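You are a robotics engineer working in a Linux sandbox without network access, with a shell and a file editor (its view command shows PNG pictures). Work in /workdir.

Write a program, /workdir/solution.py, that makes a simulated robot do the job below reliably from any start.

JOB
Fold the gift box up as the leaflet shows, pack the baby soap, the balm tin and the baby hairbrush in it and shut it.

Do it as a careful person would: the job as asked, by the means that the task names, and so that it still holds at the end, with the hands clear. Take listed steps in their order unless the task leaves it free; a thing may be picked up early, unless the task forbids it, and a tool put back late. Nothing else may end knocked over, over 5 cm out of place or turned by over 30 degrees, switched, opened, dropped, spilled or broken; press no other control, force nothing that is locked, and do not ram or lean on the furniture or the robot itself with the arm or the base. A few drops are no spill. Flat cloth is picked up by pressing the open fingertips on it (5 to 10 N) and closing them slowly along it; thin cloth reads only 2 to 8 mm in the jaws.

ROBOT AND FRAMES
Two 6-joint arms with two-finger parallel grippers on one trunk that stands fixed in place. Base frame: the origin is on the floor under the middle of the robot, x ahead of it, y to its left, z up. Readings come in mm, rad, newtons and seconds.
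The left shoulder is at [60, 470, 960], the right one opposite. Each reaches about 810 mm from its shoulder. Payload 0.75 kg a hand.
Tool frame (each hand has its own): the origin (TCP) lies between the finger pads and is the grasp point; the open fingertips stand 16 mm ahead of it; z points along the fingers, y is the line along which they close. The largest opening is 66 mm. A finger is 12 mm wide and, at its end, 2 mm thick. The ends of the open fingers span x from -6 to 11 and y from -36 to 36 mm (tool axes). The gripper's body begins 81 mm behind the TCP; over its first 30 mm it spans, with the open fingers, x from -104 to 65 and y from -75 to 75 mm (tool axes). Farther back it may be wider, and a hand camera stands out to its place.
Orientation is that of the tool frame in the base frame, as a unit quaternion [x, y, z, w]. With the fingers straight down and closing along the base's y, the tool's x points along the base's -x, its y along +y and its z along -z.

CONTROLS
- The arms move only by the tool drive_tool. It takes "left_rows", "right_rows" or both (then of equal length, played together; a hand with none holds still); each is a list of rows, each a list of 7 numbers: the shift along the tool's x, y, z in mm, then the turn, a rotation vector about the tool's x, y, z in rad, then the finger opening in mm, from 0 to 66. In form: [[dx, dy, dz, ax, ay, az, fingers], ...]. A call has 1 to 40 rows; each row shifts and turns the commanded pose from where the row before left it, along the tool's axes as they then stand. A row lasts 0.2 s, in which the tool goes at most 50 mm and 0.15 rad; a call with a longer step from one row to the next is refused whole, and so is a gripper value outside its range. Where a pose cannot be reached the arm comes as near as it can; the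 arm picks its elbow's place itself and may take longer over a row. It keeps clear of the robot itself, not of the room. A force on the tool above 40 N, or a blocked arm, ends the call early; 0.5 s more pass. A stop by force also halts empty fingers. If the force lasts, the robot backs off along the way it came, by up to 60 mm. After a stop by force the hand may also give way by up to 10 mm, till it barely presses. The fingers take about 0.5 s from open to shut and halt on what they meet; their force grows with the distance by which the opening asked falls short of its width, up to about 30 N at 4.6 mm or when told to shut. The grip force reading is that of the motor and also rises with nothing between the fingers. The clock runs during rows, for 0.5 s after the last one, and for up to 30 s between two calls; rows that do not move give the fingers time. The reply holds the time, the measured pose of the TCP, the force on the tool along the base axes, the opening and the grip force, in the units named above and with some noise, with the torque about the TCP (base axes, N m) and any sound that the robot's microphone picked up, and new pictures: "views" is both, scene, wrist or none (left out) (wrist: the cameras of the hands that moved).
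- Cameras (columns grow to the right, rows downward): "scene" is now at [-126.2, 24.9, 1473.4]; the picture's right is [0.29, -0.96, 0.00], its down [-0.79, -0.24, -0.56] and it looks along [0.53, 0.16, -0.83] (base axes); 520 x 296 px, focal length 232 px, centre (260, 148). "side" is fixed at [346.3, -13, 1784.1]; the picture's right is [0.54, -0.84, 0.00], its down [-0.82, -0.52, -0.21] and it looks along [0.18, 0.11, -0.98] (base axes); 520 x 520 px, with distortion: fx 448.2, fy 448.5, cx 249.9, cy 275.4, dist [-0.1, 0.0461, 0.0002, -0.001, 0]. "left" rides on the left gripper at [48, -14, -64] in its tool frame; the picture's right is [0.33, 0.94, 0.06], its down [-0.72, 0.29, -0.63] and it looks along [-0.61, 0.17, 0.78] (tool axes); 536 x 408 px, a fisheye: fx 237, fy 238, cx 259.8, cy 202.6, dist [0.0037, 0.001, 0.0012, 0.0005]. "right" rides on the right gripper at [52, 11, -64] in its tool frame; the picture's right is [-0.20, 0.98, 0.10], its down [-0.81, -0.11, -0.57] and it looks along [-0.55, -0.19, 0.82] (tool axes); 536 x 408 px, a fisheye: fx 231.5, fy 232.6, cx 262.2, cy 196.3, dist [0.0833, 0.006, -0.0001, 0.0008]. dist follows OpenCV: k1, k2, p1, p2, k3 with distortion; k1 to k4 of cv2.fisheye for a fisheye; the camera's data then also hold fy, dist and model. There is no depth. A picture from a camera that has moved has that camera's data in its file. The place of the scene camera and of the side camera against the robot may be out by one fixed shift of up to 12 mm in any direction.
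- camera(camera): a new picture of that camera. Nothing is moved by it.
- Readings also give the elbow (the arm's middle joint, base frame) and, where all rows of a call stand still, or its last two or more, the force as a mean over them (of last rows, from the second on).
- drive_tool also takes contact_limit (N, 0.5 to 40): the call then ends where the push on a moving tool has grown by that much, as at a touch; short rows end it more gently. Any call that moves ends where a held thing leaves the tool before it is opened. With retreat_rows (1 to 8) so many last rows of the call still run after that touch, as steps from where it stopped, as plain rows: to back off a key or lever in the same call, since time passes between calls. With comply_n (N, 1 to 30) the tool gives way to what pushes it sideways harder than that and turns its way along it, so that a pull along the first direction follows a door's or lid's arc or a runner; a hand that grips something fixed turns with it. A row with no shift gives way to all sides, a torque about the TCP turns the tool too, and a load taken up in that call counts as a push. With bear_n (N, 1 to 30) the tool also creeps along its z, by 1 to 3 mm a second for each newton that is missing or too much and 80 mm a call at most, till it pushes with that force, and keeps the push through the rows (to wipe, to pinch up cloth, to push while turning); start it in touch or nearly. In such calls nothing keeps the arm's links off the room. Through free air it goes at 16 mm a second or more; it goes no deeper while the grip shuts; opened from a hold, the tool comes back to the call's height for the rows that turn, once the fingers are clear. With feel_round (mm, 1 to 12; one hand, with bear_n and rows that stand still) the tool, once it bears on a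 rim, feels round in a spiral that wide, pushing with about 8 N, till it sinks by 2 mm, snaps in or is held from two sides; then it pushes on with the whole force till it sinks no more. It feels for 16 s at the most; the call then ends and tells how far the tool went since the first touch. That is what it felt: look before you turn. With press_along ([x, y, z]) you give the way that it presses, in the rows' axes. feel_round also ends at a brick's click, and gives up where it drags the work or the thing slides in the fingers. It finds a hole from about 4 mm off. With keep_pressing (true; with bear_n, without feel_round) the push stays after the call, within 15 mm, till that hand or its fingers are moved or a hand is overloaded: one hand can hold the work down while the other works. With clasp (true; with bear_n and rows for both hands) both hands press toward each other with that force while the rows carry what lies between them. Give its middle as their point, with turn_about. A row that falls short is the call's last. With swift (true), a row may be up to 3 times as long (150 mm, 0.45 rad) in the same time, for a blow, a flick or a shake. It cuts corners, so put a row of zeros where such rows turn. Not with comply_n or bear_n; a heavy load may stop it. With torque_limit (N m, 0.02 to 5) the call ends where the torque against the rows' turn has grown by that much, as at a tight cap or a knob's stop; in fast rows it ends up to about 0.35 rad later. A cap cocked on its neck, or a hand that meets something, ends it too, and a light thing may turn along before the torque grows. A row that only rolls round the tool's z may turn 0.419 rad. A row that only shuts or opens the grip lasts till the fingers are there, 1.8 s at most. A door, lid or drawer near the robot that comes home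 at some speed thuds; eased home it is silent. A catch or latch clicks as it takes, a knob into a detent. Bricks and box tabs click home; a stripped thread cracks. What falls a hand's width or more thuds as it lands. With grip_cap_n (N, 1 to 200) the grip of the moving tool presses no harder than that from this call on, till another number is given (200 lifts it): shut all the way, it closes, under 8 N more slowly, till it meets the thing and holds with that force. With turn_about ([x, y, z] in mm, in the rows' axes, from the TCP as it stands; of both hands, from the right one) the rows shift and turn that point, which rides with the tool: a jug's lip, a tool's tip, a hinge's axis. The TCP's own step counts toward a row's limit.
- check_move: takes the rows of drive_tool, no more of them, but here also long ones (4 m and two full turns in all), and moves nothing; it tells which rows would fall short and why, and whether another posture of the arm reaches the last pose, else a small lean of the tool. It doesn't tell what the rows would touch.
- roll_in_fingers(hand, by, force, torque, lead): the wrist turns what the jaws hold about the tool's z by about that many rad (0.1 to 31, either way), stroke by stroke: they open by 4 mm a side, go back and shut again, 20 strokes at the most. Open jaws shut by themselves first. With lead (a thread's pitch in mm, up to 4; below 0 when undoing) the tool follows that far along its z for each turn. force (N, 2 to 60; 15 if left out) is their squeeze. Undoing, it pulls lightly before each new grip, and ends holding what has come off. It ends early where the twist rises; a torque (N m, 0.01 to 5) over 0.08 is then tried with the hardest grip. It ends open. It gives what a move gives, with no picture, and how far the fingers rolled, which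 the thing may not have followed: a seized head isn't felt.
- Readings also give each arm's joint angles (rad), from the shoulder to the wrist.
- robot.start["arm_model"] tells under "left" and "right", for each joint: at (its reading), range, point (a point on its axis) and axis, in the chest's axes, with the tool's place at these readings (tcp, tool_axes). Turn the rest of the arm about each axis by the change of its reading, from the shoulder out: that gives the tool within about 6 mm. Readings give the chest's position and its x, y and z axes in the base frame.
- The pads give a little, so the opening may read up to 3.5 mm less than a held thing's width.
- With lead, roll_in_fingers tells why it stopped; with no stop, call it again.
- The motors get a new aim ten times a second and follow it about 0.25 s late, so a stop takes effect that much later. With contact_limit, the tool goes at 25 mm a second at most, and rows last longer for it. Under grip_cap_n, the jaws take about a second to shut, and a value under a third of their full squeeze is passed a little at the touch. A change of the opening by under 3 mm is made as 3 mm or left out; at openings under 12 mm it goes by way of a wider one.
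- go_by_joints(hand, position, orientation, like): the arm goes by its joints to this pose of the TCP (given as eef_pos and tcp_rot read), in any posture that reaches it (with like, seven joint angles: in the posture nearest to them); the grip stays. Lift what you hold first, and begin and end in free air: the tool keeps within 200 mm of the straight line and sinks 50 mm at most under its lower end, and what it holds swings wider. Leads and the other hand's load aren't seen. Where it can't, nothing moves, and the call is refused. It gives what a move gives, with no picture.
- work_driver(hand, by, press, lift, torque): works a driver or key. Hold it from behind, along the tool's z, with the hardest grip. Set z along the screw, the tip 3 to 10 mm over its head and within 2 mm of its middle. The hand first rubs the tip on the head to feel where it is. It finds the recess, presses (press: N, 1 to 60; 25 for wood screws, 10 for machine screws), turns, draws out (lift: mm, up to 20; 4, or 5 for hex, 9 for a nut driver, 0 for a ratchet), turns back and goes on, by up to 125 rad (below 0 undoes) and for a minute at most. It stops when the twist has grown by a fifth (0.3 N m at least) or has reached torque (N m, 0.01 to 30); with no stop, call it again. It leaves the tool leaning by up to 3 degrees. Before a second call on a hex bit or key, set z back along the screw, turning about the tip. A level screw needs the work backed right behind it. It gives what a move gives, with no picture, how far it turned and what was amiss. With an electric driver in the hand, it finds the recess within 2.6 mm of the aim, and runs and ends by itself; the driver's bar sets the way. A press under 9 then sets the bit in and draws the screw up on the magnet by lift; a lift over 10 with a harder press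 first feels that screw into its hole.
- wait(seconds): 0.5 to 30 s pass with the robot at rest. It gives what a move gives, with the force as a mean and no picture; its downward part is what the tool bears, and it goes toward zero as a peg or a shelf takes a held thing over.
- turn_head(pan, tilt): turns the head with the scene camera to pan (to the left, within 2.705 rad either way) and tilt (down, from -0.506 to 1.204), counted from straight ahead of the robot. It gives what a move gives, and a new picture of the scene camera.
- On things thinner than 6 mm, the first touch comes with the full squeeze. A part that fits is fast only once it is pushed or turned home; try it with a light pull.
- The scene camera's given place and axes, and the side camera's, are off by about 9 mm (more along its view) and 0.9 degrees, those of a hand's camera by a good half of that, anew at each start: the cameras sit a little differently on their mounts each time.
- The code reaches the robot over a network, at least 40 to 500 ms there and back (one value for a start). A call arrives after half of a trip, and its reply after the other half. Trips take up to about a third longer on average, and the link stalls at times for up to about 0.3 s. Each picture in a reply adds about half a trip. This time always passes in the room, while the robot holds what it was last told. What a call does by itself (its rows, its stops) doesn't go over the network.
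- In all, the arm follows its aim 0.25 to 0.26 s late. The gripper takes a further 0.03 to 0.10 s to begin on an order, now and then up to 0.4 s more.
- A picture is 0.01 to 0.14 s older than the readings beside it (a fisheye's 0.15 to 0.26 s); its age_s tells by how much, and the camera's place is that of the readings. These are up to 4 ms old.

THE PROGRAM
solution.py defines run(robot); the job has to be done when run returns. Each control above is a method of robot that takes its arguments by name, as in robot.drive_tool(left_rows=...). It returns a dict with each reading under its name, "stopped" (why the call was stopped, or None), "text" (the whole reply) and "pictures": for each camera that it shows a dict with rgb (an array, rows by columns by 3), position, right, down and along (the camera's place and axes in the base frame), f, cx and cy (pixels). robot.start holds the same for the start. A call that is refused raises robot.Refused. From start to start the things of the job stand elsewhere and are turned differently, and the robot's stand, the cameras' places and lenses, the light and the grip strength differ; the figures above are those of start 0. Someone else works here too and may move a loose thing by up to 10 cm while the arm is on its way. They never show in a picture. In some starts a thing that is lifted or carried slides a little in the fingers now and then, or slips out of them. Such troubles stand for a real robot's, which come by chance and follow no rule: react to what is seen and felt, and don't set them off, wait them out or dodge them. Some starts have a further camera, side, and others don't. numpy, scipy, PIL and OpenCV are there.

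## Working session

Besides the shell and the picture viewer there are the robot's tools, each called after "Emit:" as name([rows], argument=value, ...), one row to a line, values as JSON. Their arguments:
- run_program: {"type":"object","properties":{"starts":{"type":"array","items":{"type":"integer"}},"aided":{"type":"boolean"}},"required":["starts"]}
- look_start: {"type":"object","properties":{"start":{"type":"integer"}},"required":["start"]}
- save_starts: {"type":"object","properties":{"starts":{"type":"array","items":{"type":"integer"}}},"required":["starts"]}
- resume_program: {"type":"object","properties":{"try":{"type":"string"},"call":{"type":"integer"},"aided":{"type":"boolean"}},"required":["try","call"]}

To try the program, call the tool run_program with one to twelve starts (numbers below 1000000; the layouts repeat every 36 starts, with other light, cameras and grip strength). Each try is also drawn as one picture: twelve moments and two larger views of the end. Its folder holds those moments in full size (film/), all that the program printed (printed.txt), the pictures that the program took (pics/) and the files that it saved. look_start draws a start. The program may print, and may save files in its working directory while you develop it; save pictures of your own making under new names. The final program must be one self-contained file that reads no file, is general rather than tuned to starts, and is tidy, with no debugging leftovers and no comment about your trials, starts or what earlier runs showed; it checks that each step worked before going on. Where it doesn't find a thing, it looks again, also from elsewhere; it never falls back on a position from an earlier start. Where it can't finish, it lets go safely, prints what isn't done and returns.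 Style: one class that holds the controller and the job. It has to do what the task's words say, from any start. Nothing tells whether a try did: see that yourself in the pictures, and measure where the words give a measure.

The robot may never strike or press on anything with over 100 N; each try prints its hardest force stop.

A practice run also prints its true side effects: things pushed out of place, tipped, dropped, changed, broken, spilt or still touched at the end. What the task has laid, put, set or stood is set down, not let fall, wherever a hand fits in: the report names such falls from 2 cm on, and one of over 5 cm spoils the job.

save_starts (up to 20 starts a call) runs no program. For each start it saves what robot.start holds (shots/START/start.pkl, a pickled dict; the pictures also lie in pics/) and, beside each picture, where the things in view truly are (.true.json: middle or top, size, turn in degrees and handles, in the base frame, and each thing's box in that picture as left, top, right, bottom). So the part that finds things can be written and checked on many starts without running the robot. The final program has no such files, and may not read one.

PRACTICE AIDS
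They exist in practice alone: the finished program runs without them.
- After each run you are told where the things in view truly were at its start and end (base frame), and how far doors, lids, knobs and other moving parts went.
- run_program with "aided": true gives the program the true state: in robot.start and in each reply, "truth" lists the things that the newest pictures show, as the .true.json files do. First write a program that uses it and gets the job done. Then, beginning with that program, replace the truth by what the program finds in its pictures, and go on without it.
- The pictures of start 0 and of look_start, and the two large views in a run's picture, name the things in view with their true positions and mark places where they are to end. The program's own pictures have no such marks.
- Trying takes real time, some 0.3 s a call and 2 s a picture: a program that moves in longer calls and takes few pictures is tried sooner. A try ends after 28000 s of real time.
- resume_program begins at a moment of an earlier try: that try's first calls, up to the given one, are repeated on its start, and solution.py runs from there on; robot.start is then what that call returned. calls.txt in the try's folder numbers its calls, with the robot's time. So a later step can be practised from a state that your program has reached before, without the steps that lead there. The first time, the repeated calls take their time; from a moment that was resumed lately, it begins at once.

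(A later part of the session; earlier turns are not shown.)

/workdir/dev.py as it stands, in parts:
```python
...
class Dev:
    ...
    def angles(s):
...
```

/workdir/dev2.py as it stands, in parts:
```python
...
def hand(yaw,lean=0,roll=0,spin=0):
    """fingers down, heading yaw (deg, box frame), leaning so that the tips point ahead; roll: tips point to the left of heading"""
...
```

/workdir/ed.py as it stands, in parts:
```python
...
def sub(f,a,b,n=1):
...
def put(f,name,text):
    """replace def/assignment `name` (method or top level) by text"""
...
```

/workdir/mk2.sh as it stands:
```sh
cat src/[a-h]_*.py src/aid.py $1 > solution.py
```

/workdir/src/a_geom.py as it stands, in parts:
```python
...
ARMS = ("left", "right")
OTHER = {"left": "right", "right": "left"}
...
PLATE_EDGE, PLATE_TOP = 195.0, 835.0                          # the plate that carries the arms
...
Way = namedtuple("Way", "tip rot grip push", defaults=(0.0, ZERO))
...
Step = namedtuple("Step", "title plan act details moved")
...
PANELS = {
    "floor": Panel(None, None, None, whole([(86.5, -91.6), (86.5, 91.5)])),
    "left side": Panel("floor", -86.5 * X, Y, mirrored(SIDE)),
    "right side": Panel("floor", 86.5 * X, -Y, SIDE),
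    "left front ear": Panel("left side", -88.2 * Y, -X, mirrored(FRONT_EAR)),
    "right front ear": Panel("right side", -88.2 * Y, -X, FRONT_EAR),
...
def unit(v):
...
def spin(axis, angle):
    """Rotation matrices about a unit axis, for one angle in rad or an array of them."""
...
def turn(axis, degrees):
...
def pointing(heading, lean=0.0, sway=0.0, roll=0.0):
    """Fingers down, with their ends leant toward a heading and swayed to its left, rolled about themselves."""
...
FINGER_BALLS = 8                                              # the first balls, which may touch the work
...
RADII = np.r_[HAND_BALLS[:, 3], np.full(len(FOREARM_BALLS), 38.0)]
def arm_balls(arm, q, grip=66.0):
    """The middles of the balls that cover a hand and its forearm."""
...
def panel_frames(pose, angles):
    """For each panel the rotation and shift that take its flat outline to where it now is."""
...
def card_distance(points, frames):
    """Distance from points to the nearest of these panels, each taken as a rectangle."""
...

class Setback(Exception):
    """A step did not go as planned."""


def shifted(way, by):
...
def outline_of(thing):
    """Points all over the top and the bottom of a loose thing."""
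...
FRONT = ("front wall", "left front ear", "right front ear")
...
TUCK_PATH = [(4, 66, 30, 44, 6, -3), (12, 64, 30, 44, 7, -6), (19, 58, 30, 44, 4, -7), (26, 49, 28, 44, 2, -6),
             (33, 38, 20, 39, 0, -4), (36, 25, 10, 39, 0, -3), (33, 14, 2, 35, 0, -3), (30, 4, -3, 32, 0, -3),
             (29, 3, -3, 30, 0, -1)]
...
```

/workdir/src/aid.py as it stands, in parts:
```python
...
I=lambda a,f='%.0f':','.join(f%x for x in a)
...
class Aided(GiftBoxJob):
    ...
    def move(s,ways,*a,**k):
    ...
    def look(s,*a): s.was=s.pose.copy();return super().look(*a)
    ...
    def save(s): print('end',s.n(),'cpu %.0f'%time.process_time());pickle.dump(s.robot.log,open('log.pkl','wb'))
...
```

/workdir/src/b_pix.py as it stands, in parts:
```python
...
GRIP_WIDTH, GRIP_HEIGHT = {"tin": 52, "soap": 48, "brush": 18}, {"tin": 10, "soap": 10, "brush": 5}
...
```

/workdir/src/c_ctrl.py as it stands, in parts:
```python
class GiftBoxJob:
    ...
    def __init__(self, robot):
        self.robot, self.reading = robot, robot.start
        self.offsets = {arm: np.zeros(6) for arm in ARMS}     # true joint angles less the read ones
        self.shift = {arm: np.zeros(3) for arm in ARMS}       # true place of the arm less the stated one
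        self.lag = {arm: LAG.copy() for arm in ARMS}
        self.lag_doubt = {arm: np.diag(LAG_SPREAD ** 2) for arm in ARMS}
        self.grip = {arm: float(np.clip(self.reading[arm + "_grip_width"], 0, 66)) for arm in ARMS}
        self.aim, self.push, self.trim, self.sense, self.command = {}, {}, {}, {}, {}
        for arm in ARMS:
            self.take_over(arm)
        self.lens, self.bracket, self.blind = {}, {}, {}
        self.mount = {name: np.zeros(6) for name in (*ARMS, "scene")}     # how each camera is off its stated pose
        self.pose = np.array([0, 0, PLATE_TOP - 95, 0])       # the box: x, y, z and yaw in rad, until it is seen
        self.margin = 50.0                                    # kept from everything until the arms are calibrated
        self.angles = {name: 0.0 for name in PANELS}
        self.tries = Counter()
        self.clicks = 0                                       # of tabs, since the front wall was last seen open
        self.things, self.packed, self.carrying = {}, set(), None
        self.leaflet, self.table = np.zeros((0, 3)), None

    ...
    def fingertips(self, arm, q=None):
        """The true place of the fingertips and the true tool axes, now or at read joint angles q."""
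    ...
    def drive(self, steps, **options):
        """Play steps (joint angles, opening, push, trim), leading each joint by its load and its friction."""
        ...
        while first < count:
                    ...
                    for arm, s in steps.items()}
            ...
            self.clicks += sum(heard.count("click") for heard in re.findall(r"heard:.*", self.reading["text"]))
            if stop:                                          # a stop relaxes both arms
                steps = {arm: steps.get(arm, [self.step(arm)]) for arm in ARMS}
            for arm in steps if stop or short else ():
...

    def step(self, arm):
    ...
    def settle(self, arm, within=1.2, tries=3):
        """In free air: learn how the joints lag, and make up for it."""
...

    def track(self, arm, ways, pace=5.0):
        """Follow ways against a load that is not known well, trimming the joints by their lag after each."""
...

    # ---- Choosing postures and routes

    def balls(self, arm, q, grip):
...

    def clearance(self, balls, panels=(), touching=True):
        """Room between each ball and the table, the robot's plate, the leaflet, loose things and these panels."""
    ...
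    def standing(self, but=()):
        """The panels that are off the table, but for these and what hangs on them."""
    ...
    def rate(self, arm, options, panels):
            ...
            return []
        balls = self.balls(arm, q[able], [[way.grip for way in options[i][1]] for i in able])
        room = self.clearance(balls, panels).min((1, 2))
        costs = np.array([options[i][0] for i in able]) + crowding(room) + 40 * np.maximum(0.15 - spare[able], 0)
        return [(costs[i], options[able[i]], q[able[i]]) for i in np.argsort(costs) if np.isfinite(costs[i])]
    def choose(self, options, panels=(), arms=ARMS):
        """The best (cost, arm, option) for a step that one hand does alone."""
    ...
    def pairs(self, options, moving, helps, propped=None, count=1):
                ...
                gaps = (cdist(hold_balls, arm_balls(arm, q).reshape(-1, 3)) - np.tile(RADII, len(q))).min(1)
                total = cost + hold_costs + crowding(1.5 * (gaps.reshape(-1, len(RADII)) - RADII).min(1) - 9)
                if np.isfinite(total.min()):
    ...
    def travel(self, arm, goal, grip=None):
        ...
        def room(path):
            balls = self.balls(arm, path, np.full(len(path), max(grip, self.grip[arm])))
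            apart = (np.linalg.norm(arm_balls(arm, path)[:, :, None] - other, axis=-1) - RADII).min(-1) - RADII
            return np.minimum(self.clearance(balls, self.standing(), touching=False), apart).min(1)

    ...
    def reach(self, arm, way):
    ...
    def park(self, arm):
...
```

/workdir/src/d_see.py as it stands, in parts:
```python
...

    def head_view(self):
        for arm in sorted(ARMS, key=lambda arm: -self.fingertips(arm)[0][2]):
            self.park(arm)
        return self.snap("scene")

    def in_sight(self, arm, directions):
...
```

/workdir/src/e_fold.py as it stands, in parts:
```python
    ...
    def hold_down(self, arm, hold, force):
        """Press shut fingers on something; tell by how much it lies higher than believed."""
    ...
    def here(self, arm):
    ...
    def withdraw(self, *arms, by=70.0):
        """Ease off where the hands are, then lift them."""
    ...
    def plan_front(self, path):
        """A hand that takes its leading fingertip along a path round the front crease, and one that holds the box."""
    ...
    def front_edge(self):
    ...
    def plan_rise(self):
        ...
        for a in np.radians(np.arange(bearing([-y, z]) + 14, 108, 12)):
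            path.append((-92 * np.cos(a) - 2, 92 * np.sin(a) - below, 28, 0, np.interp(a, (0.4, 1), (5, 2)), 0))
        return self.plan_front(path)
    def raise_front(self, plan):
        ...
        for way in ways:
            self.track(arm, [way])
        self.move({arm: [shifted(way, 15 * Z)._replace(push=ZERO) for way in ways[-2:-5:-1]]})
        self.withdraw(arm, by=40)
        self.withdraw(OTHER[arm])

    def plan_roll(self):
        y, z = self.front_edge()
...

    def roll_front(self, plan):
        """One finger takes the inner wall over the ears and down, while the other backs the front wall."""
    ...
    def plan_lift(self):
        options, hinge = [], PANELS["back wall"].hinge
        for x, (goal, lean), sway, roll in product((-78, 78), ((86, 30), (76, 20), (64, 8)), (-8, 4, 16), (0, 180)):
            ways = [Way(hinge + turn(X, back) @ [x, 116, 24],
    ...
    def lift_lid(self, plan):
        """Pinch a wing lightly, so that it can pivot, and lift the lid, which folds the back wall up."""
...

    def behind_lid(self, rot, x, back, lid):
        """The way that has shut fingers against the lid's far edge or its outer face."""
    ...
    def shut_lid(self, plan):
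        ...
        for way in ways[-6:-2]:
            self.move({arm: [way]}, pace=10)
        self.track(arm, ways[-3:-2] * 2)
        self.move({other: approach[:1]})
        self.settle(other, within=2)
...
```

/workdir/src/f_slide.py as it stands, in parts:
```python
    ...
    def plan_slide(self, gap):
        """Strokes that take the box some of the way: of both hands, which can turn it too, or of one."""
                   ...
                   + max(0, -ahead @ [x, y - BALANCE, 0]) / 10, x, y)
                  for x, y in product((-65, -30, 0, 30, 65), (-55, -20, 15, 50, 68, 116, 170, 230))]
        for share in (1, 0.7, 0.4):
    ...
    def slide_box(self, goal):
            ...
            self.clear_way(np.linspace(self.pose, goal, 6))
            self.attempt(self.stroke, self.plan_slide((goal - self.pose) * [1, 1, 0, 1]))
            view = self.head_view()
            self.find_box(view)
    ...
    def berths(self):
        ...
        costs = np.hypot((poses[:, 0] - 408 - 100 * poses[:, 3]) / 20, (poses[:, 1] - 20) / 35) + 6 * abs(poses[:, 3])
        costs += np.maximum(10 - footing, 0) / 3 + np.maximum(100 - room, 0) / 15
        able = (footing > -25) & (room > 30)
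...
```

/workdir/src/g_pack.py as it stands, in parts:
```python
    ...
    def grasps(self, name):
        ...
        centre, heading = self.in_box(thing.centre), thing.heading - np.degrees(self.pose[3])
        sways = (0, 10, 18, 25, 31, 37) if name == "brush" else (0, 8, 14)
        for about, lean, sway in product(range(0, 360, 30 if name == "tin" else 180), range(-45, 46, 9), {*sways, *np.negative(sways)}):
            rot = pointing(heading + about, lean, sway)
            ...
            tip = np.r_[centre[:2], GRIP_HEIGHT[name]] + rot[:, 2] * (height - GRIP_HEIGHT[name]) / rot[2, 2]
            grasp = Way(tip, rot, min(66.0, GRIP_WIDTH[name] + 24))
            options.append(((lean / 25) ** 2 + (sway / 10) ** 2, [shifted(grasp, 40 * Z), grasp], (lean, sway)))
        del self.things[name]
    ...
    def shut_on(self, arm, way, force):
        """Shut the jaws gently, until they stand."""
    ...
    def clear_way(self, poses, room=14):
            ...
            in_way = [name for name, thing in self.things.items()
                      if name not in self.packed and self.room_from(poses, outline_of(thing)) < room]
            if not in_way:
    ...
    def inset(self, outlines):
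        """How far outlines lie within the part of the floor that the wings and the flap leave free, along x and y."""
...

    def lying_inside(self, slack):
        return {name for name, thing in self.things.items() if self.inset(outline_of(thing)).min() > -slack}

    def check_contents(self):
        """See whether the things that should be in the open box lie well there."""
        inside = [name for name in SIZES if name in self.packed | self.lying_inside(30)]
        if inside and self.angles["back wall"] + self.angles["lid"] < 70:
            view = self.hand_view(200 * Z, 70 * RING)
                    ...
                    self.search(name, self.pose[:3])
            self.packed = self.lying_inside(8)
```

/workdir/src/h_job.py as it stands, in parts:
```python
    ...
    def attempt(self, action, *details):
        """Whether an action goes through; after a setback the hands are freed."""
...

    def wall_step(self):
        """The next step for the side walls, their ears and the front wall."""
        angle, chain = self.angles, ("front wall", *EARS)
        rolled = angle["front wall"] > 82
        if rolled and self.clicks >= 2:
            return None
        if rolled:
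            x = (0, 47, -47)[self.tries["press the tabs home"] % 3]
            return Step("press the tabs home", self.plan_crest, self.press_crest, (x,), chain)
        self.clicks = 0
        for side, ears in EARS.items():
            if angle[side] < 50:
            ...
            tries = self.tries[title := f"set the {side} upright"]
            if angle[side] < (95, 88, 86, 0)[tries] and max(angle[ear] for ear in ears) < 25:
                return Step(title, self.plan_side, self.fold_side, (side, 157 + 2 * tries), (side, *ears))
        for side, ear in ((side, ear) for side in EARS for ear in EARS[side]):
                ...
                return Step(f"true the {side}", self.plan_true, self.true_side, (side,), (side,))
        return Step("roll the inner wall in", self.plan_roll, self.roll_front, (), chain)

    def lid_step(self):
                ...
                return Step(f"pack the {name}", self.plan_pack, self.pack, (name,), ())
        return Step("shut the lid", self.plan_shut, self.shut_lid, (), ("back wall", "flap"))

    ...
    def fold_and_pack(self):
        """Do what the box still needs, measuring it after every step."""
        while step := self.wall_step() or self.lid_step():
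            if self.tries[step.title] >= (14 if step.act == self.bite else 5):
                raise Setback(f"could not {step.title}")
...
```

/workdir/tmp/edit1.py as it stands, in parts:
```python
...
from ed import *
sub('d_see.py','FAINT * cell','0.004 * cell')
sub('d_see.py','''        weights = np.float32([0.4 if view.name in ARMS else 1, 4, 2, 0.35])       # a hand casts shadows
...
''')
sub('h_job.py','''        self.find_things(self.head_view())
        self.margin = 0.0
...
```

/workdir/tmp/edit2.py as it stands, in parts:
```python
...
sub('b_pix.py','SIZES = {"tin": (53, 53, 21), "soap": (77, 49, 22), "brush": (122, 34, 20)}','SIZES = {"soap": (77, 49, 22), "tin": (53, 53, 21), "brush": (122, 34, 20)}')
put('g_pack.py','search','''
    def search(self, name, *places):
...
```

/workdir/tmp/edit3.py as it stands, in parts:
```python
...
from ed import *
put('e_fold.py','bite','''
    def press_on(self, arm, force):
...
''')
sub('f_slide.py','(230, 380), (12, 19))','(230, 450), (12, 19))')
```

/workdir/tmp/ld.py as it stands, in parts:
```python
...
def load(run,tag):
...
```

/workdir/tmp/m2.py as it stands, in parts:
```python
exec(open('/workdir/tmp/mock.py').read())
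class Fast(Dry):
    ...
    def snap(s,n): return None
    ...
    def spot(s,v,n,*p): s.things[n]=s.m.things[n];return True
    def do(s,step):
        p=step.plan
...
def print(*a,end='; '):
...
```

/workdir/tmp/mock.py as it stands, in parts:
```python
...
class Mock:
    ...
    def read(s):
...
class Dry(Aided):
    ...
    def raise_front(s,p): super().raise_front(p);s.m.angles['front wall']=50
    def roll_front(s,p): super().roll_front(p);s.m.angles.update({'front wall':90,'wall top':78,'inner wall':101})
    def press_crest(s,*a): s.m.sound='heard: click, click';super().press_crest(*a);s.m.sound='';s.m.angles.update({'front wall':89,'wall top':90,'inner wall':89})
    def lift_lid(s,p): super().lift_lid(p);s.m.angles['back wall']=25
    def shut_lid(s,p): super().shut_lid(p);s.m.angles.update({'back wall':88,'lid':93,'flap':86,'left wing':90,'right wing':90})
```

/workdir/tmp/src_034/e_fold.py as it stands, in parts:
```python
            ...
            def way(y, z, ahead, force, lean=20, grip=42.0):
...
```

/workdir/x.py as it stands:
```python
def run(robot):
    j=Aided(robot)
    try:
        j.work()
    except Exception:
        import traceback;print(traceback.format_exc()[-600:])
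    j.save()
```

View /workdir/runs/099_start110/film.png

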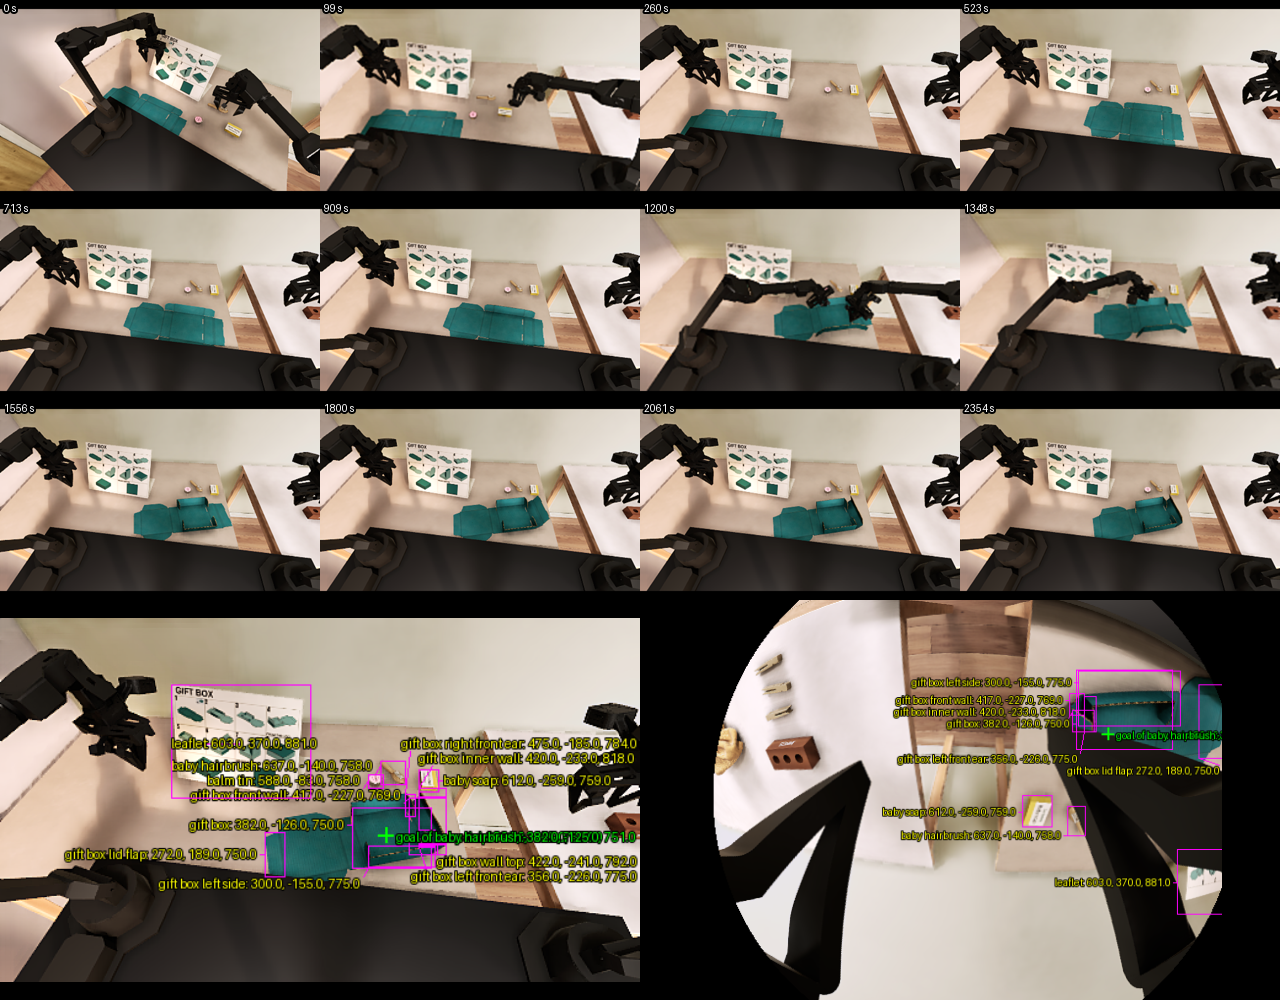

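```bash
cd /workdir && export OMP_NUM_THREADS=1 && cat > tmp/edit4.py <<'EOF'
import sys; sys.path.insert(0,'/workdir')
from ed import *
# robot's own plate
put('c_ctrl.py','balls','')
put('c_ctrl.py','clearance','''
    def clearance(self, arm, q, grip, panels, touching=True):
        """Room between each ball of an arm and the table, the robot's plate, the leaflet, loose things and these panels."""
        balls = arm_balls(arm, q + self.offsets[arm], grip) + self.shift[arm]
        as_robot_sees = arm_balls(arm, q) - [self.shyness, 0, self.shyness + 12]      # open, and pressing down
        room = np.minimum(plate_distance(balls), plate_distance(as_robot_sees))
        clutter = np.vstack([self.leaflet] + [outline_of(thing) for thing in self.things.values()])
        room = np.minimum(room, cKDTree(clutter).query(balls, distance_upper_bound=90 + self.margin)[0])
        frames = panel_frames(self.pose, self.angles)
        table = balls[..., 2] - self.pose[2] - RADII
        card = card_distance(balls, {name: frames[name] for name in panels}) - RADII
        if touching:
            table[..., :FINGER_BALLS] += 30
            card[..., :FINGER_BALLS] = 3 * card[..., :FINGER_BALLS] + 6
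        return np.minimum(room - RADII, np.minimum(table, card)) - self.margin
''')
sub('c_ctrl.py','''        balls = self.balls(arm, q[able], [[way.grip for way in options[i][1]] for i in able])
        room = self.clearance(balls, panels).min((1, 2))
''','''        room = self.clearance(arm, q[able], [[way.grip for way in options[i][1]] for i in able], panels).min((1, 2))
''')
sub('c_ctrl.py','''            balls = self.balls(arm, path, np.full(len(path), max(grip, self.grip[arm])))
''','''            grips = np.full(len(path), max(grip, self.grip[arm]))
''')
sub('c_ctrl.py','self.clearance(balls, self.standing(), touching=False)','self.clearance(arm, path, grips, self.standing(), touching=False)')
sub('c_ctrl.py','.min(1) - 9)','.min(1) - 9 - self.shyness)')
sub('c_ctrl.py','''        self.angles = {name: 0.0 for name in PANELS}
''','''        self.shyness = 0.0                                    # kept from the robot itself, more after it has balked
        self.angles = {name: 0.0 for name in PANELS}
''')
sub('c_ctrl.py','''            if stop:                                          # a stop relaxes both arms
''','''            self.shyness = min(self.shyness + 6 * short, 18)
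            if stop:                                          # a stop relaxes both arms
''')
sub('a_geom.py','''class Setback(Exception):''','''def plate_distance(points):
    over = np.stack([points[..., 0] - PLATE_EDGE, points[..., 2] - PLATE_TOP], -1)
    return np.linalg.norm(np.maximum(over, 0), axis=-1) + np.minimum(over.max(-1), 0)


class Setback(Exception):''')
sub('c_ctrl.py','''    # ---- Choosing postures and routes
''','''    def check_free(self, arm):
        if np.linalg.norm(self.reading[arm + "_force"]) > 23:
            raise Setback("the card jams")

    # ---- Choosing postures and routes
''')
# berths and sliding
sub('f_slide.py','np.maximum(100 - room, 0) / 15','np.maximum(80 - room, 0) / 15 + np.maximum(390 - poses[:, 0], 0) / 12')
sub('f_slide.py','(-55, -20, 15, 50, 68, 116, 170, 230))]','(-55, -20, 15, 50, 68, 116, 170, 230)) if y < 90 or "lid" in flat]')
put('f_slide.py','stroke','''
    def stroke(self, gap):
        strokes = self.plan_slide(gap)
        for arm, ways in strokes.items():
            higher = self.hold_down(arm, ways[:2], -ways[1].push[2])
            strokes[arm] = [shifted(way, higher) for way in ways[1:]]
        self.move({arm: ways[:1] for arm, ways in strokes.items()})
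        self.move(strokes, pace=6)
        self.withdraw(*strokes)

    def plan_tow(self, gap):
        shift, options = gap[:3] @ spin(Z, self.pose[3]), []
        for share, x, sway, roll in product((1, 0.7, 0.4), (-45, 0, 45), range(-45, 46, 15), (90, -90)):
            ways = [Way(spin(Z, t * gap[3]) @ [x, -88.2, 33] + t * shift, spin(Z, t * gap[3]) @ pointing(90, 0, sway, roll))
                    for t in np.linspace(0, share, 4)]
            ways = [shifted(ways[0], by * Z)._replace(grip=36.0) for by in (50, 0)] + ways
            options.append((25 * (1 - share) + abs(x) / 50 + (sway / 25) ** 2, ways, None))
        return self.choose(options, self.standing(but=FRONT))

    def tow(self, gap):
        """Take the finished front wall between the fingers, and the box along."""
        _, arm, (_, (above, around, *ways), _) = self.plan_tow(gap)
        self.reach(arm, above)
        self.settle(arm, within=2.5)
        self.move({arm: [around]}, pace=15)
        self.shut_on(arm, around, 12)
        self.move({arm: [way._replace(push=-2 * Z) for way in ways]}, pace=8)
        self.move({arm: [self.here(arm)._replace(grip=36.0)] * 3}, grip_cap_n=200)
        self.withdraw(arm)
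''')
sub('f_slide.py','''            self.attempt(self.stroke, self.plan_slide((goal - self.pose) * [1, 1, 0, 1]))
''','''            self.park_both()
            self.attempt(self.tow if self.rolled() else self.stroke, (goal - self.pose) * [1, 1, 0, 1])
''')
put('d_see.py','head_view','''
    def head_view(self):
        self.park_both()
        return self.snap("scene")
''')
open('/workdir/src/c_ctrl.py','a').write('''
    def park_both(self):
        for arm in sorted(ARMS, key=lambda arm: -self.fingertips(arm)[0][2]):
            self.park(arm)
''')
# front wall
sub('e_fold.py','''            path.append((-92 * np.cos(a) - 2, 92 * np.sin(a) - below, 28, 0, np.interp(a, (0.4, 1), (5, 2)), 0))''','''            path.append((-94 * np.cos(a) - 1, 94 * np.sin(a) - below, 28, 0, np.interp(a, (0.4, 1), (4.5, 2)), 0))''')
put('e_fold.py','plan_roll','''
    def plan_roll(self, tries):
        """The wall's top crease folds only under a push close to it: the closer, the more the inner wall is bent."""
        low = np.interp(self.angles["wall top"] + self.angles["inner wall"], (15, 35, 70), (1, 5, 6)) + tries
        arc, height = np.radians(np.linspace(self.angles["front wall"] + 8, 86, 4)), 66 - low
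        path = [(min(self.front_edge()[0], -40) - 16, height * np.sin(arc[0]), 30, 44, 0, 0)]
        path += [(-height * np.cos(a), height * np.sin(a), 30, 44, 2, 0) for a in arc]
        path += [(y - n * low / 3, z - low, lean, grip, ahead + low / 2, down)
                 for n, (y, z, lean, grip, ahead, down) in enumerate(TUCK_PATH[:3])]
        return self.plan_front(path + TUCK_PATH[3:])
''')
sub('e_fold.py','def roll_front(self, plan):','def roll_front(self, plan, _):')
sub('e_fold.py','''            self.track(arm, [way])
        for grip in (19''','''            self.track(arm, [way])
            self.check_free(arm)
        for grip in (19''')
# wings
sub('e_fold.py','(-8, 4, 16), (0, 180)):','(5, 11, 17), (0, 180)):')
sub('e_fold.py','''    def behind_lid(''','''    def plan_wing(self, name):
        axes, shift = panel_frames(np.zeros(4), self.angles)["lid"]
        out, options = unit(PANELS[name].hinge), []
        for y, lean, sway, roll in product((207, 240), range(0, 46, 9), (13, 19), (0, 180)):
            rot = turn(X, lean) @ pointing(90, 0, -sway * out[0], roll)
            grasp = Way(shift + axes @ (77 * out + [0, y, 22]), rot, 36.0)
            options.append((20 * (1 + rot[:, 2] @ axes[:, 2]), [shifted(grasp, -55 * rot[:, 2]), grasp], None))
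        return self.choose(options, self.standing(but=[name]))

    def bend_wing(self, plan, _):
        """Pinch a wing with slanted fingers, so that it comes to rest leaning in and will pass the side wall."""
        _, arm, (_, (above, grasp), _) = plan
        self.park(OTHER[arm])
        self.reach(arm, above)
        self.settle(arm, within=2.5)
        self.move({arm: [grasp]}, pace=15)
        self.shut_on(arm, grasp, 12)
        self.move({arm: [grasp] * 3 + [above]}, pace=15, grip_cap_n=200)

    def behind_lid(''')
sub('e_fold.py','''            self.move({arm: [way]}, pace=10)
        self.track(arm, ways[-3:-2] * 2)''','''            self.move({arm: [way]}, pace=10)
            self.check_free(arm)
        self.track(arm, ways[-3:-2] * 2)''')
# packing
sub('g_pack.py','''            grasp = Way(tip, rot, min(66.0, GRIP_WIDTH[name] + 24))
''','''            if name == "brush":                               # by the handle, clear of the head's flare
                tip -= (5 + 10 * max(0, -rot[:, 2] @ along)) * along
            grasp = Way(tip, rot, min(66.0, GRIP_WIDTH[name] + 24))
''')
sub('g_pack.py','''        sways = (0, 10, 18, 25, 31, 37) if name == "brush" else (0, 8, 14)
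''','''        along, sways = turn(Z, heading) @ X, (0, 10, 18, 25, 31, 37) if name == "brush" else (0, 8, 14)
''')
sub('g_pack.py','''                      if name not in self.packed and self.room_from''','''                      if name not in self.contents() and self.room_from''')
put('g_pack.py','lying_inside','''
    def lying_inside(self, slack):
        return {name for name, thing in self.things.items() if self.inset(outline_of(thing)).min() > -slack}

    def contents(self):
        return self.packed | self.lying_inside(40) if self.rolled() else self.packed
''')
sub('g_pack.py','if name in self.packed | self.lying_inside(30)]','if name in self.contents()]')
sub('g_pack.py','self.lying_inside(8)','self.lying_inside(13)')
# job
sub('h_job.py','''    def wall_step(self):''','''    def rolled(self):
        return self.angles["front wall"] > 82

    def wall_step(self):''')
sub('h_job.py','''        rolled = angle["front wall"] > 82
        if rolled and self.clicks >= 2:
            return None
        if rolled:
            x = (0, 47, -47)[self.tries["press the tabs home"] % 3]
            return Step("press the tabs home", self.plan_crest, self.press_crest, (x,), chain)
        self.clicks = 0
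''','''        presses = self.tries[title := "press the tabs home"]
        if self.rolled():
            home = presses >= (1 if self.clicks >= 2 else 3)
            return None if home else Step(title, self.plan_crest, self.press_crest, ((0, 47, -47)[presses],), chain)
        self.clicks = self.tries[title] = 0
''')
sub('h_job.py','(95, 88, 86, 0)[tries]','(95, 88, 86, 82, 80, 0)[tries]')
sub('h_job.py','(side, 157 + 2 * tries)','(side, 157 + 2 * min(tries, 2))')
sub('h_job.py','self.plan_roll, self.roll_front, (), chain)','self.plan_roll, self.roll_front, (self.tries[title],), chain)')
sub('h_job.py','''        return Step("roll the inner wall in", self''','''        return Step(title := "roll the inner wall in", self''')
sub('h_job.py','''        return Step("shut the lid", self.plan_shut, self.shut_lid, (), ("back wall", "flap"))''','''        for name in ("left wing", "right wing"):
            if angle[name] < 91 and self.tries[title := f"bend the {name} in"] <= self.tries["shut the lid"]:
                return Step(title, self.plan_wing, self.bend_wing, (name,), (name,))
        return Step("shut the lid", self.plan_shut, self.shut_lid, (), ("back wall", "flap"))''')
sub('h_job.py','(14 if step.act == self.bite else 5)','{self.bite: 14, self.pack: 9}.get(step.act, 5)')
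sub('aid.py','''    def do(s,step):''','''    def plan_tow(s,gap):
        r=super().plan_tow(gap);print(s.n(),'tow from',I(s.pose*[1,1,1,57.3]),'gap',I(gap*[1,1,1,57.3]),'%.0f'%r[0],r[1]);return r
    def do(s,step):''')
s=open('/workdir/tmp/mock.py').read()
s=s.replace("def roll_front(s,p): super().roll_front(p)","def roll_front(s,*p): super().roll_front(*p)").replace("super().lift_lid(p);s.m.angles['back wall']=25","super().lift_lid(p);s.m.angles['back wall']=25;s.m.angles['left wing']=85\n    def bend_wing(s,p,n): super().bend_wing(p,n);s.m.angles[n]=94\n    def plan_tow(s,gap):\n        r=super().plan_tow(gap);w=r[2][1];t=np.linalg.norm(w[-1].tip-w[2].tip)/np.linalg.norm(spin(Z,gap[3])@w[2].tip+gap[:3]@spin(Z,s.pose[3])-w[2].tip);s.m.pose=s.m.pose+t*gap;return r")
open('/workdir/tmp/mock.py','w').write(s)
EOF
python3 tmp/edit4.py && sh mk2.sh x.py && (python3 tmp/m2.py 2 5 0 > tmp/a.txt & python3 tmp/m2.py 13 11 6 > tmp/b.txt; wait; cat tmp/a.txt tmp/b.txt | cut -c1-500)
```

```text
 2: brush 19 630,-110; tin 33 570,-270; > 385,-60,0; > 400,-120,15; tin 16 550,-90; ftlbe 17; Setback: the card jams; Setback: the card jams; Setback: the card jams; Setback: the card jams; Setback: the card jams; Giving up: could not roll the inner wall in. Not done: fold the walls, pack the soap, pack the tin, pack the brush, shut the lid.; 
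 5: > 400,-100,15; ftlbe 15; Setback: the card jams; Setback: the card jams; Setback: the card jams; Setback: the card jams; Setback: the card jams; Giving up: could not roll the inner wall in. Not done: fold the walls, pack the soap, pack the tin, pack the brush, shut the lid.; 
 0: > 490,-20,0; > 475,-60,-15; > 475,-20,0; ftrbe 23; Setback: the card jams; Setback: the card jams; Setback: the card jams; Setback: the card jams; Setback: the card jams; Giving up: could not roll the inner wall in. Not done: fold the walls, pack the soap, pack the tin, pack the brush, shut the lid.; 
 13: > 445,-0,-8; > 445,0,0; > 415,20,-15; Setback: the card jams; Setback: the card jams; Setback: the card jams; Setback: the card jams; Setback: the card jams; Giving up: could not roll the inner wall in. Not done: fold the walls, pack the soap, pack the tin, pack the brush, shut the lid.; 
 11: brush 49 310,-150; > 415,20,0; Setback: the card jams; Setback: the card jams; Setback: the card jams; Setback: the card jams; Setback: the card jams; Giving up: could not roll the inner wall in. Not done: fold the walls, pack the soap, pack the tin, pack the brush, shut the lid.; 
 6: brush 17 410,-450; > 460,-40,0; ftrbe 17; Setback: the card jams; Setback: the card jams; Setback: the card jams; Setback: the card jams; Setback: the card jams; Giving up: could not roll the inner wall in. Not done: fold the walls, pack the soap, pack the tin, pack the brush, shut the lid.; 
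```

```bash
cd /workdir && export OMP_NUM_THREADS=1 && echo "    def check_free(s,a): pass" >> tmp/mock.py && (python3 tmp/m2.py 2 5 0 20 > tmp/a.txt & python3 tmp/m2.py 13 11 6 28 > tmp/b.txt; wait; cat tmp/a.txt tmp/b.txt | cut -c1-500)
```

```text
 2: brush 19 630,-110; tin 33 570,-270; > 385,-60,0; > 400,-120,15; tin 16 550,-90; ftlbe 17; 405 tow from 400,-120,750,15 gap 30,20,0,-0 0 right; b@48,12,90,18; s@-28,-32,0,4; t@-40,40,120,2; The box is folded, packed and shut.; 
 5: > 400,-100,15; ftlbe 15; 343 tow from 400,-100,736,15 gap 60,40,0,15 1 right; b@4,56,0,33; s@36,-20,90,4; t@-40,-32,120,2; The box is folded, packed and shut.; 
 0: > 490,-20,0; > 475,-60,-15; > 475,-20,0; ftrbe 23; b@-4,56,0,8; s@36,-20,90,7; t@-40,-32,120,4; The box is folded, packed and shut.; 
 20: > 415,20,0; b@-4,-40,0,7; s@36,36,90,7; t@-40,36,120,7; The box is folded, packed and shut.; 
 13: > 445,-0,-8; > 445,0,0; > 415,20,-15; b@-4,-40,0,11; s@36,36,90,8; t@-36,44,90,9; The box is folded, packed and shut.; 
 11: brush 49 310,-150; > 415,20,0; b@-4,-40,0,7; s@36,36,90,7; t@-32,44,60,6; The box is folded, packed and shut.; 
 6: brush 17 410,-450; > 460,-40,0; ftrbe 17; b@-4,-40,0,7; s@36,36,90,5; t@-40,40,30,5; The box is folded, packed and shut.; 
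 28: > 400,40,47; > 400,40,-0; b@-4,-40,0,9; s@36,36,90,8; t@-32,44,60,6; The box is folded, packed and shut.; 
```

```bash
cd /workdir && cat > xr.py <<'EOF'
def run(robot):
    j=None
    for run_,call in RESUMES:
        L=pickle.load(open(f'/workdir/runs/{run_}/log.pkl','rb'));t=[e['r'] for e in L[:call+1] if 'left_eef_pos' in e['r']][-1];del L
        if all(np.abs(np.subtract(t[a+'_eef_pos'],robot.start[a+'_eef_pos'])).max()<3 for a in ARMS): j=Aided(robot,(run_,call));break
    try: body(j,run_,call)
    except Exception:
        import traceback;print(traceback.format_exc()[-300:])
    j.save()
EOF
cat xr.py > x2.py; cat >> x2.py <<'EOF'
RESUMES=[('099_start113',768),('099_start119',1311)]
def body(j,run_,call):
    if call==1311: j.slide_box(j.pose+[-10,40,0,.15]);j.look()
    else: j.last_step=('fold the right wing',0);j.loud=['roll']
    j.fold_and_pack();j.park_both()
EOF
sh mk2.sh x2.py; sed -n '767,770p' runs/099_start113/calls.txt | cut -c1-80
```

```text
767 2025.6 s wait
768 2026.0 s camera
769 2046.9 s drive_tool
770 2051.9 s drive_tool
```

Emit:
resume_program(try="099_start119", call=1311, aided=true)

```text
start 119: the program ran to its end; ended at 3642 s after 81 calls; force stops 4, the hardest at 48 N; side effects: none; picture: runs/100_start119/film.png
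truly, at the start (base frame, mm): gift box middle [388.0, 321.0, 745.0], turned 29.0 degrees; baby soap middle [290.0, 43.0, 755.0], turned 77.0 degrees; gift box inside top [387.0, 323.0, 746.0], turned 29.0 degrees; balm tin middle [286.0, -54.0, 755.0], turned -76.0 degrees; baby hairbrush middle [575.0, 79.0, 753.0], turned 2.0 degrees; gift box left front ear middle [348.0, 165.0, 745.0], turned to -0.0 degrees (shut 90.0, open 0.0); gift box back wall middle [331.0, 423.0, 745.0], turned to -0.0 degrees (shut 90.0, open 0.0); gift box inner wall middle [472.0, 171.0, 745.0], turned to 0.0 degrees (shut 90.0, open 0.0); gift box left side middle [291.0, 267.0, 745.0], turned to 0.0 degrees (shut 90.0, open 0.0); gift box right back ear middle [428.0, 476.0, 745.0], turned to 0.0 degrees (shut 90.0, open 0.0); gift box wall top middle [458.0, 195.0, 745.0], turned to -0.0 degrees (shut 90.0, open 0.0); gift box left back ear middle [235.0, 368.0, 745.0], turned to 0.0 degrees (shut 90.0, open 0.0); gift box lid middle [277.0, 520.0, 745.0], turned to 0.0 degrees (shut 90.0, open 0.0); gift box front wall middle [445.0, 220.0, 745.0], turned to -0.0 degrees (shut 90.0, open 0.0); gift box right side middle [485.0, 376.0, 745.0], turned to 0.0 degrees (shut 90.0, open 0.0); gift box right lid wing middle [364.0, 572.0, 745.0], turned to 0.0 degrees (shut 90.0, open 0.0)
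truly, at the end (base frame, mm): gift box middle [408.0, 29.0, 745.0], turned 4.0 degrees; baby soap middle [374.0, 73.0, 758.0], turned 7.0 degrees; gift box inside top [408.0, 31.0, 746.0], turned 4.0 degrees; balm tin middle [440.0, 43.0, 758.0], turned 14.0 degrees; baby hairbrush middle [411.0, -15.0, 757.0], turned 2.0 degrees; gift box left back ear middle [343.0, 113.0, 770.0], turned to 89.5 degrees (shut 90.0, open 0.0)
truly, parts that move: gift box left front ear turns from 90 (shut) to 0 (open) degrees: -0 at the start, -76.2 to 171.5 on the way, 89.6 at the end; gift box back wall turns from 90 (shut) to 0 (open) degrees: -0 at the start, -0.1 to 91.1 on the way, 87.6 at the end; gift box inner wall turns from 90 (shut) to 0 (open) degrees: 0 at the start, 0 to 110 on the way, 91 at the end; gift box left side turns from 90 (shut) to 0 (open) degrees: 0 at the start, 0 to 160.4 on the way, 89.6 at the end; gift box right back ear turns from 90 (shut) to 0 (open) degrees: 0 at the start, -73.4 to 165.1 on the way, 89.5 at the end; gift box wall top turns from 90 (shut) to 0 (open) degrees: -0 at the start, -0.1 to 97.8 on the way, 88.2 at the end; gift box left back ear turns from 90 (shut) to 0 (open) degrees: 0 at the start, -76.1 to 167.9 on the way, 89.5 at the end; gift box lid turns from 90 (shut) to 0 (open) degrees: 0 at the start, -2.9 to 94.6 on the way, 94.6 at the end
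```

Emit:
resume_program(try="099_start113", call=768, aided=true)

```text
start 113: the program ran to its end; ended at 2487 s after 245 calls; force stops 0; side effects: none; picture: runs/101_start113/film.png
truly, at the start (base frame, mm): gift box middle [298.0, 101.0, 736.0], turned 25.0 degrees; baby soap middle [567.0, -121.0, 745.0], turned 147.0 degrees; gift box inside top [297.0, 102.0, 737.0], turned 25.0 degrees; balm tin middle [562.0, -212.0, 745.0], turned -131.0 degrees; baby hairbrush middle [603.0, 46.0, 744.0], turned 82.0 degrees; gift box inner wall middle [371.0, -55.0, 736.0], turned to 0.0 degrees (shut 90.0, open 0.0); gift box wall top middle [359.0, -30.0, 736.0], turned to -0.0 degrees (shut 90.0, open 0.0); gift box right side middle [399.0, 148.0, 736.0], turned to 0.0 degrees (shut 90.0, open 0.0); gift box front wall middle [347.0, -5.0, 736.0], turned to -0.0 degrees (shut 90.0, open 0.0); gift box left front ear middle [247.0, -53.0, 736.0], turned to -0.0 degrees (shut 90.0, open 0.0); gift box right back ear middle [349.0, 252.0, 736.0], turned to 0.0 degrees (shut 90.0, open 0.0); gift box back wall middle [249.0, 206.0, 736.0], turned to -0.0 degrees (shut 90.0, open 0.0); leaflet middle [449.0, 415.0, 867.0], turned -48.0 degrees; gift box right front ear middle [448.0, 41.0, 736.0], turned to -0.0 degrees (shut 90.0, open 0.0); gift box left side middle [197.0, 53.0, 736.0], turned to 0.0 degrees (shut 90.0, open 0.0); gift box right lid wing middle [292.0, 352.0, 736.0], turned to 0.0 degrees (shut 90.0, open 0.0)
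truly, at the end (base frame, mm): gift box middle [448.0, -50.0, 736.0], turned 32.0 degrees; baby soap middle [669.0, -350.0, 745.0], turned 179.0 degrees; gift box inside top [447.0, -48.0, 738.0], turned 32.0 degrees; balm tin middle [567.0, -391.0, 745.0], turned 48.0 degrees; baby hairbrush middle [687.0, -231.0, 745.0], turned 37.0 degrees; gift box left front ear middle [445.0, -152.0, 760.0], turned to 95.2 degrees (shut 90.0, open 0.0); gift box inner wall middle [502.0, -137.0, 793.0], turned to 77.6 degrees (shut 90.0, open 0.0); gift box wall top middle [513.0, -154.0, 778.0], turned to 21.9 degrees (shut 90.0, open 0.0); gift box front wall middle [504.0, -140.0, 755.0], turned to 52.0 degrees (shut 90.0, open 0.0); gift box left side middle [375.0, -95.0, 761.0], turned to 91.5 degrees (shut 90.0, open 0.0); gift box right front ear middle [541.0, -92.0, 760.0], turned to 95.8 degrees (shut 90.0, open 0.0); gift box left back ear middle [352.0, -8.0, 760.0], turned to 94.8 degrees (shut 90.0, open 0.0); gift box right side middle [521.0, -4.0, 761.0], turned to 90.6 degrees (shut 90.0, open 0.0); gift box right back ear middle [451.0, 56.0, 760.0], turned to 90.5 degrees (shut 90.0, open 0.0); gift box back wall middle [386.0, 49.0, 736.0], turned to -0.0 degrees (shut 90.0, open 0.0); leaflet middle [449.0, 415.0, 867.0], turned -48.0 degrees
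truly, parts that move: gift box inner wall turns from 90 (shut) to 0 (open) degrees: 0 at the start, 0 to 129.4 on the way, 77.6 at the end; gift box wall top turns from 90 (shut) to 0 (open) degrees: -0 at the start, -0 to 44 on the way, 21.9 at the end; gift box right side turns from 90 (shut) to 0 (open) degrees: 0 at the start, 0 to 159.1 on the way, 90.6 at the end; gift box front wall turns from 90 (shut) to 0 (open) degrees: -0 at the start, -0.1 to 90.7 on the way, 52 at the end; gift box left front ear turns from 90 (shut) to 0 (open) degrees: -0 at the start, -72 to 164.1 on the way, 95.2 at the end; gift box right back ear turns from 90 (shut) to 0 (open) degrees: 0 at the start, -71.4 to 163.4 on the way, 90.5 at the end; gift box back wall turns from 90 (shut) to 0 (open) degrees: -0 at the start, -0.1 to 0.1 on the way, -0 at the end; gift box right front ear turns from 90 (shut) to 0 (open) degrees: -0 at the start, -71.5 to 172 on the way, 95.8 at the end
```

```bash
cd /workdir; cut -c1-140 runs/100_start119/out.txt; echo; sed 's/ m([-0-9,]*)//' runs/101_start113/out.txt | grep -E ' r:|roll' | grep -v -E 'w0|w66|w5[0-9]|w6' | awk '/roll/{n++} n<1||n==3' | cut -c1-90; grep -E 'Setback|rror|look' runs/101_start113/out.txt | cut -c1-120
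```

```text
1312 tow from 422,-1,747,-1 gap -10,40,0,9 1 right
1333 look lfe=95/90 rfe=94/90
1337 see soap 378,78,8 0.80 err -4,1,-1
1337 see tin 452,52,-6 0.81 err 4,2
1337 see brush 425,-9,4 0.79 err 3,-1,0
1343 bend the left wing in 4 left: 1352 look d(-7,-5,-0,-2) rs=94/91 lfe=95/90 bw=37 lw=96/98
1356 see soap 373,74,8 0.59 err -3,1,2
1356 see tin 445,43,-6 0.80 err 2,-1
1356 see brush 415,-14,2 0.82 err 2,-1,0
1380 shut the lid 3 left: 1391 look bw=87 rw=99/95 flap=70/85
end 1392 cpu 23

   784 r:(37,-167,43) F(1,-1,1) w44 iw=78 lfe=90 rbe=91 wt=19
   788 r:(33,-133,41) F(2,-2,-1) w44 iw=78 lfe=90 rbe=91 wt=20
   791 r:(35,-129,43) F(3,-1,-1) w44 iw=78 lfe=90 rbe=91 wt=20
   794 r:(36,-124,47) F(6,-1,-2) w44 iw=78 lfe=90 rbe=91 wt=20
   797 r:(35,-115,49) F(6,-2,-1) w44 fw=57 iw=78 lfe=90 rbe=91 wt=20
   800 r:(32,-80,48) F(6,-3,-0) w44 fw=81 iw=78 lfe=90 rbe=91 wt=22
   803 r:(32,-81,48) F(-0,-2,-1) w44 fw=78 iw=78 lfe=90 rbe=91 wt=22
   806 r:(31,-88,34) F(-2,2,4) w44 fw=70 iw=96 lfe=90 rbe=91 wt=26
   809 r:(38,-96,39) F(3,2,1) w44 fw=65 iw=95 lfe=90 rbe=91 wt=26
   812 r:(39,-97,42) F(-3,0,8) w40 fw=64 iw=96 lfe=90 rbe=91 wt=26
   815 r:(44,-94,44) F(-16,-4,31) w39 fw=66 iw=98 lfe=101 rbe=91 rfe=99 wt=23
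938 roll the inner wall in 7 right: Setback: the card jams
   967 r:(2,-165,37) F(1,-0,2) w44 iw=78 lfe=95 rfe=96 wt=22
   971 r:(0,-142,36) F(2,-2,-0) w44 fw=53 iw=78 lfe=95 rfe=96 wt=22
   974 r:(1,-131,41) F(5,-1,-1) w44 fw=65 iw=78 lfe=95 rfe=96 wt=22
   977 r:(-1,-121,44) F(6,-2,-0) w44 fw=64 iw=78 lfe=95 rfe=96 wt=22
   980 r:(0,-112,46) F(5,-1,-1) w44 fw=67 iw=79 lfe=95 rfe=96 wt=22
   983 r:(-4,-77,45) F(6,-4,-1) w44 fw=85 iw=78 lfe=95 rfe=96 wt=22
   986 r:(-3,-79,45) F(2,-1,1) w44 fw=81 iw=79 lfe=95 rfe=96 wt=22
   989 r:(-5,-84,32) F(-7,1,7) w44 fw=75 iw=97 lfe=95 rfe=94 wt=27
   992 r:(3,-98,39) F(3,1,2) w44 fw=64 iw=96 lfe=90 wt=26
   995 r:(4,-98,42) F(-2,0,8) w40 fw=64 iw=96 lfe=90 wt=26
   998 r:(9,-97,45) F(-22,-5,30) w39 fw=64 iw=96 lfe=98 rfe=96 wt=25
815 roll the inner wall in 5 right: Setback: the card jams
829 look d(2,8,0,0) lfe=85/95 rfe=85/96 rbe=88/91 fw=51 wt=37/22 iw=64/78
876 roll the inner wall in 7 right: Setback: the card jams
891 look d(4,5,0,1) lfe=81/95 rfe=82/96 fw=50 wt=30/22 iw=71/78
938 roll the inner wall in 7 right: Setback: the card jams
952 look d(1,8,0,0) lfe=87/95 rfe=87/96 fw=49/52 wt=50/22 iw=51/78
998 roll the inner wall in 7 right: Setback: the card jams
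1013 look d(2,14,0,0) lfe=82/95 rfe=87/96 fw=50/52 wt=30/22 iw=71/78
    raise Setback(f"could not {step.title}")
<run_path>.Setback: could not roll the inner wall in
```

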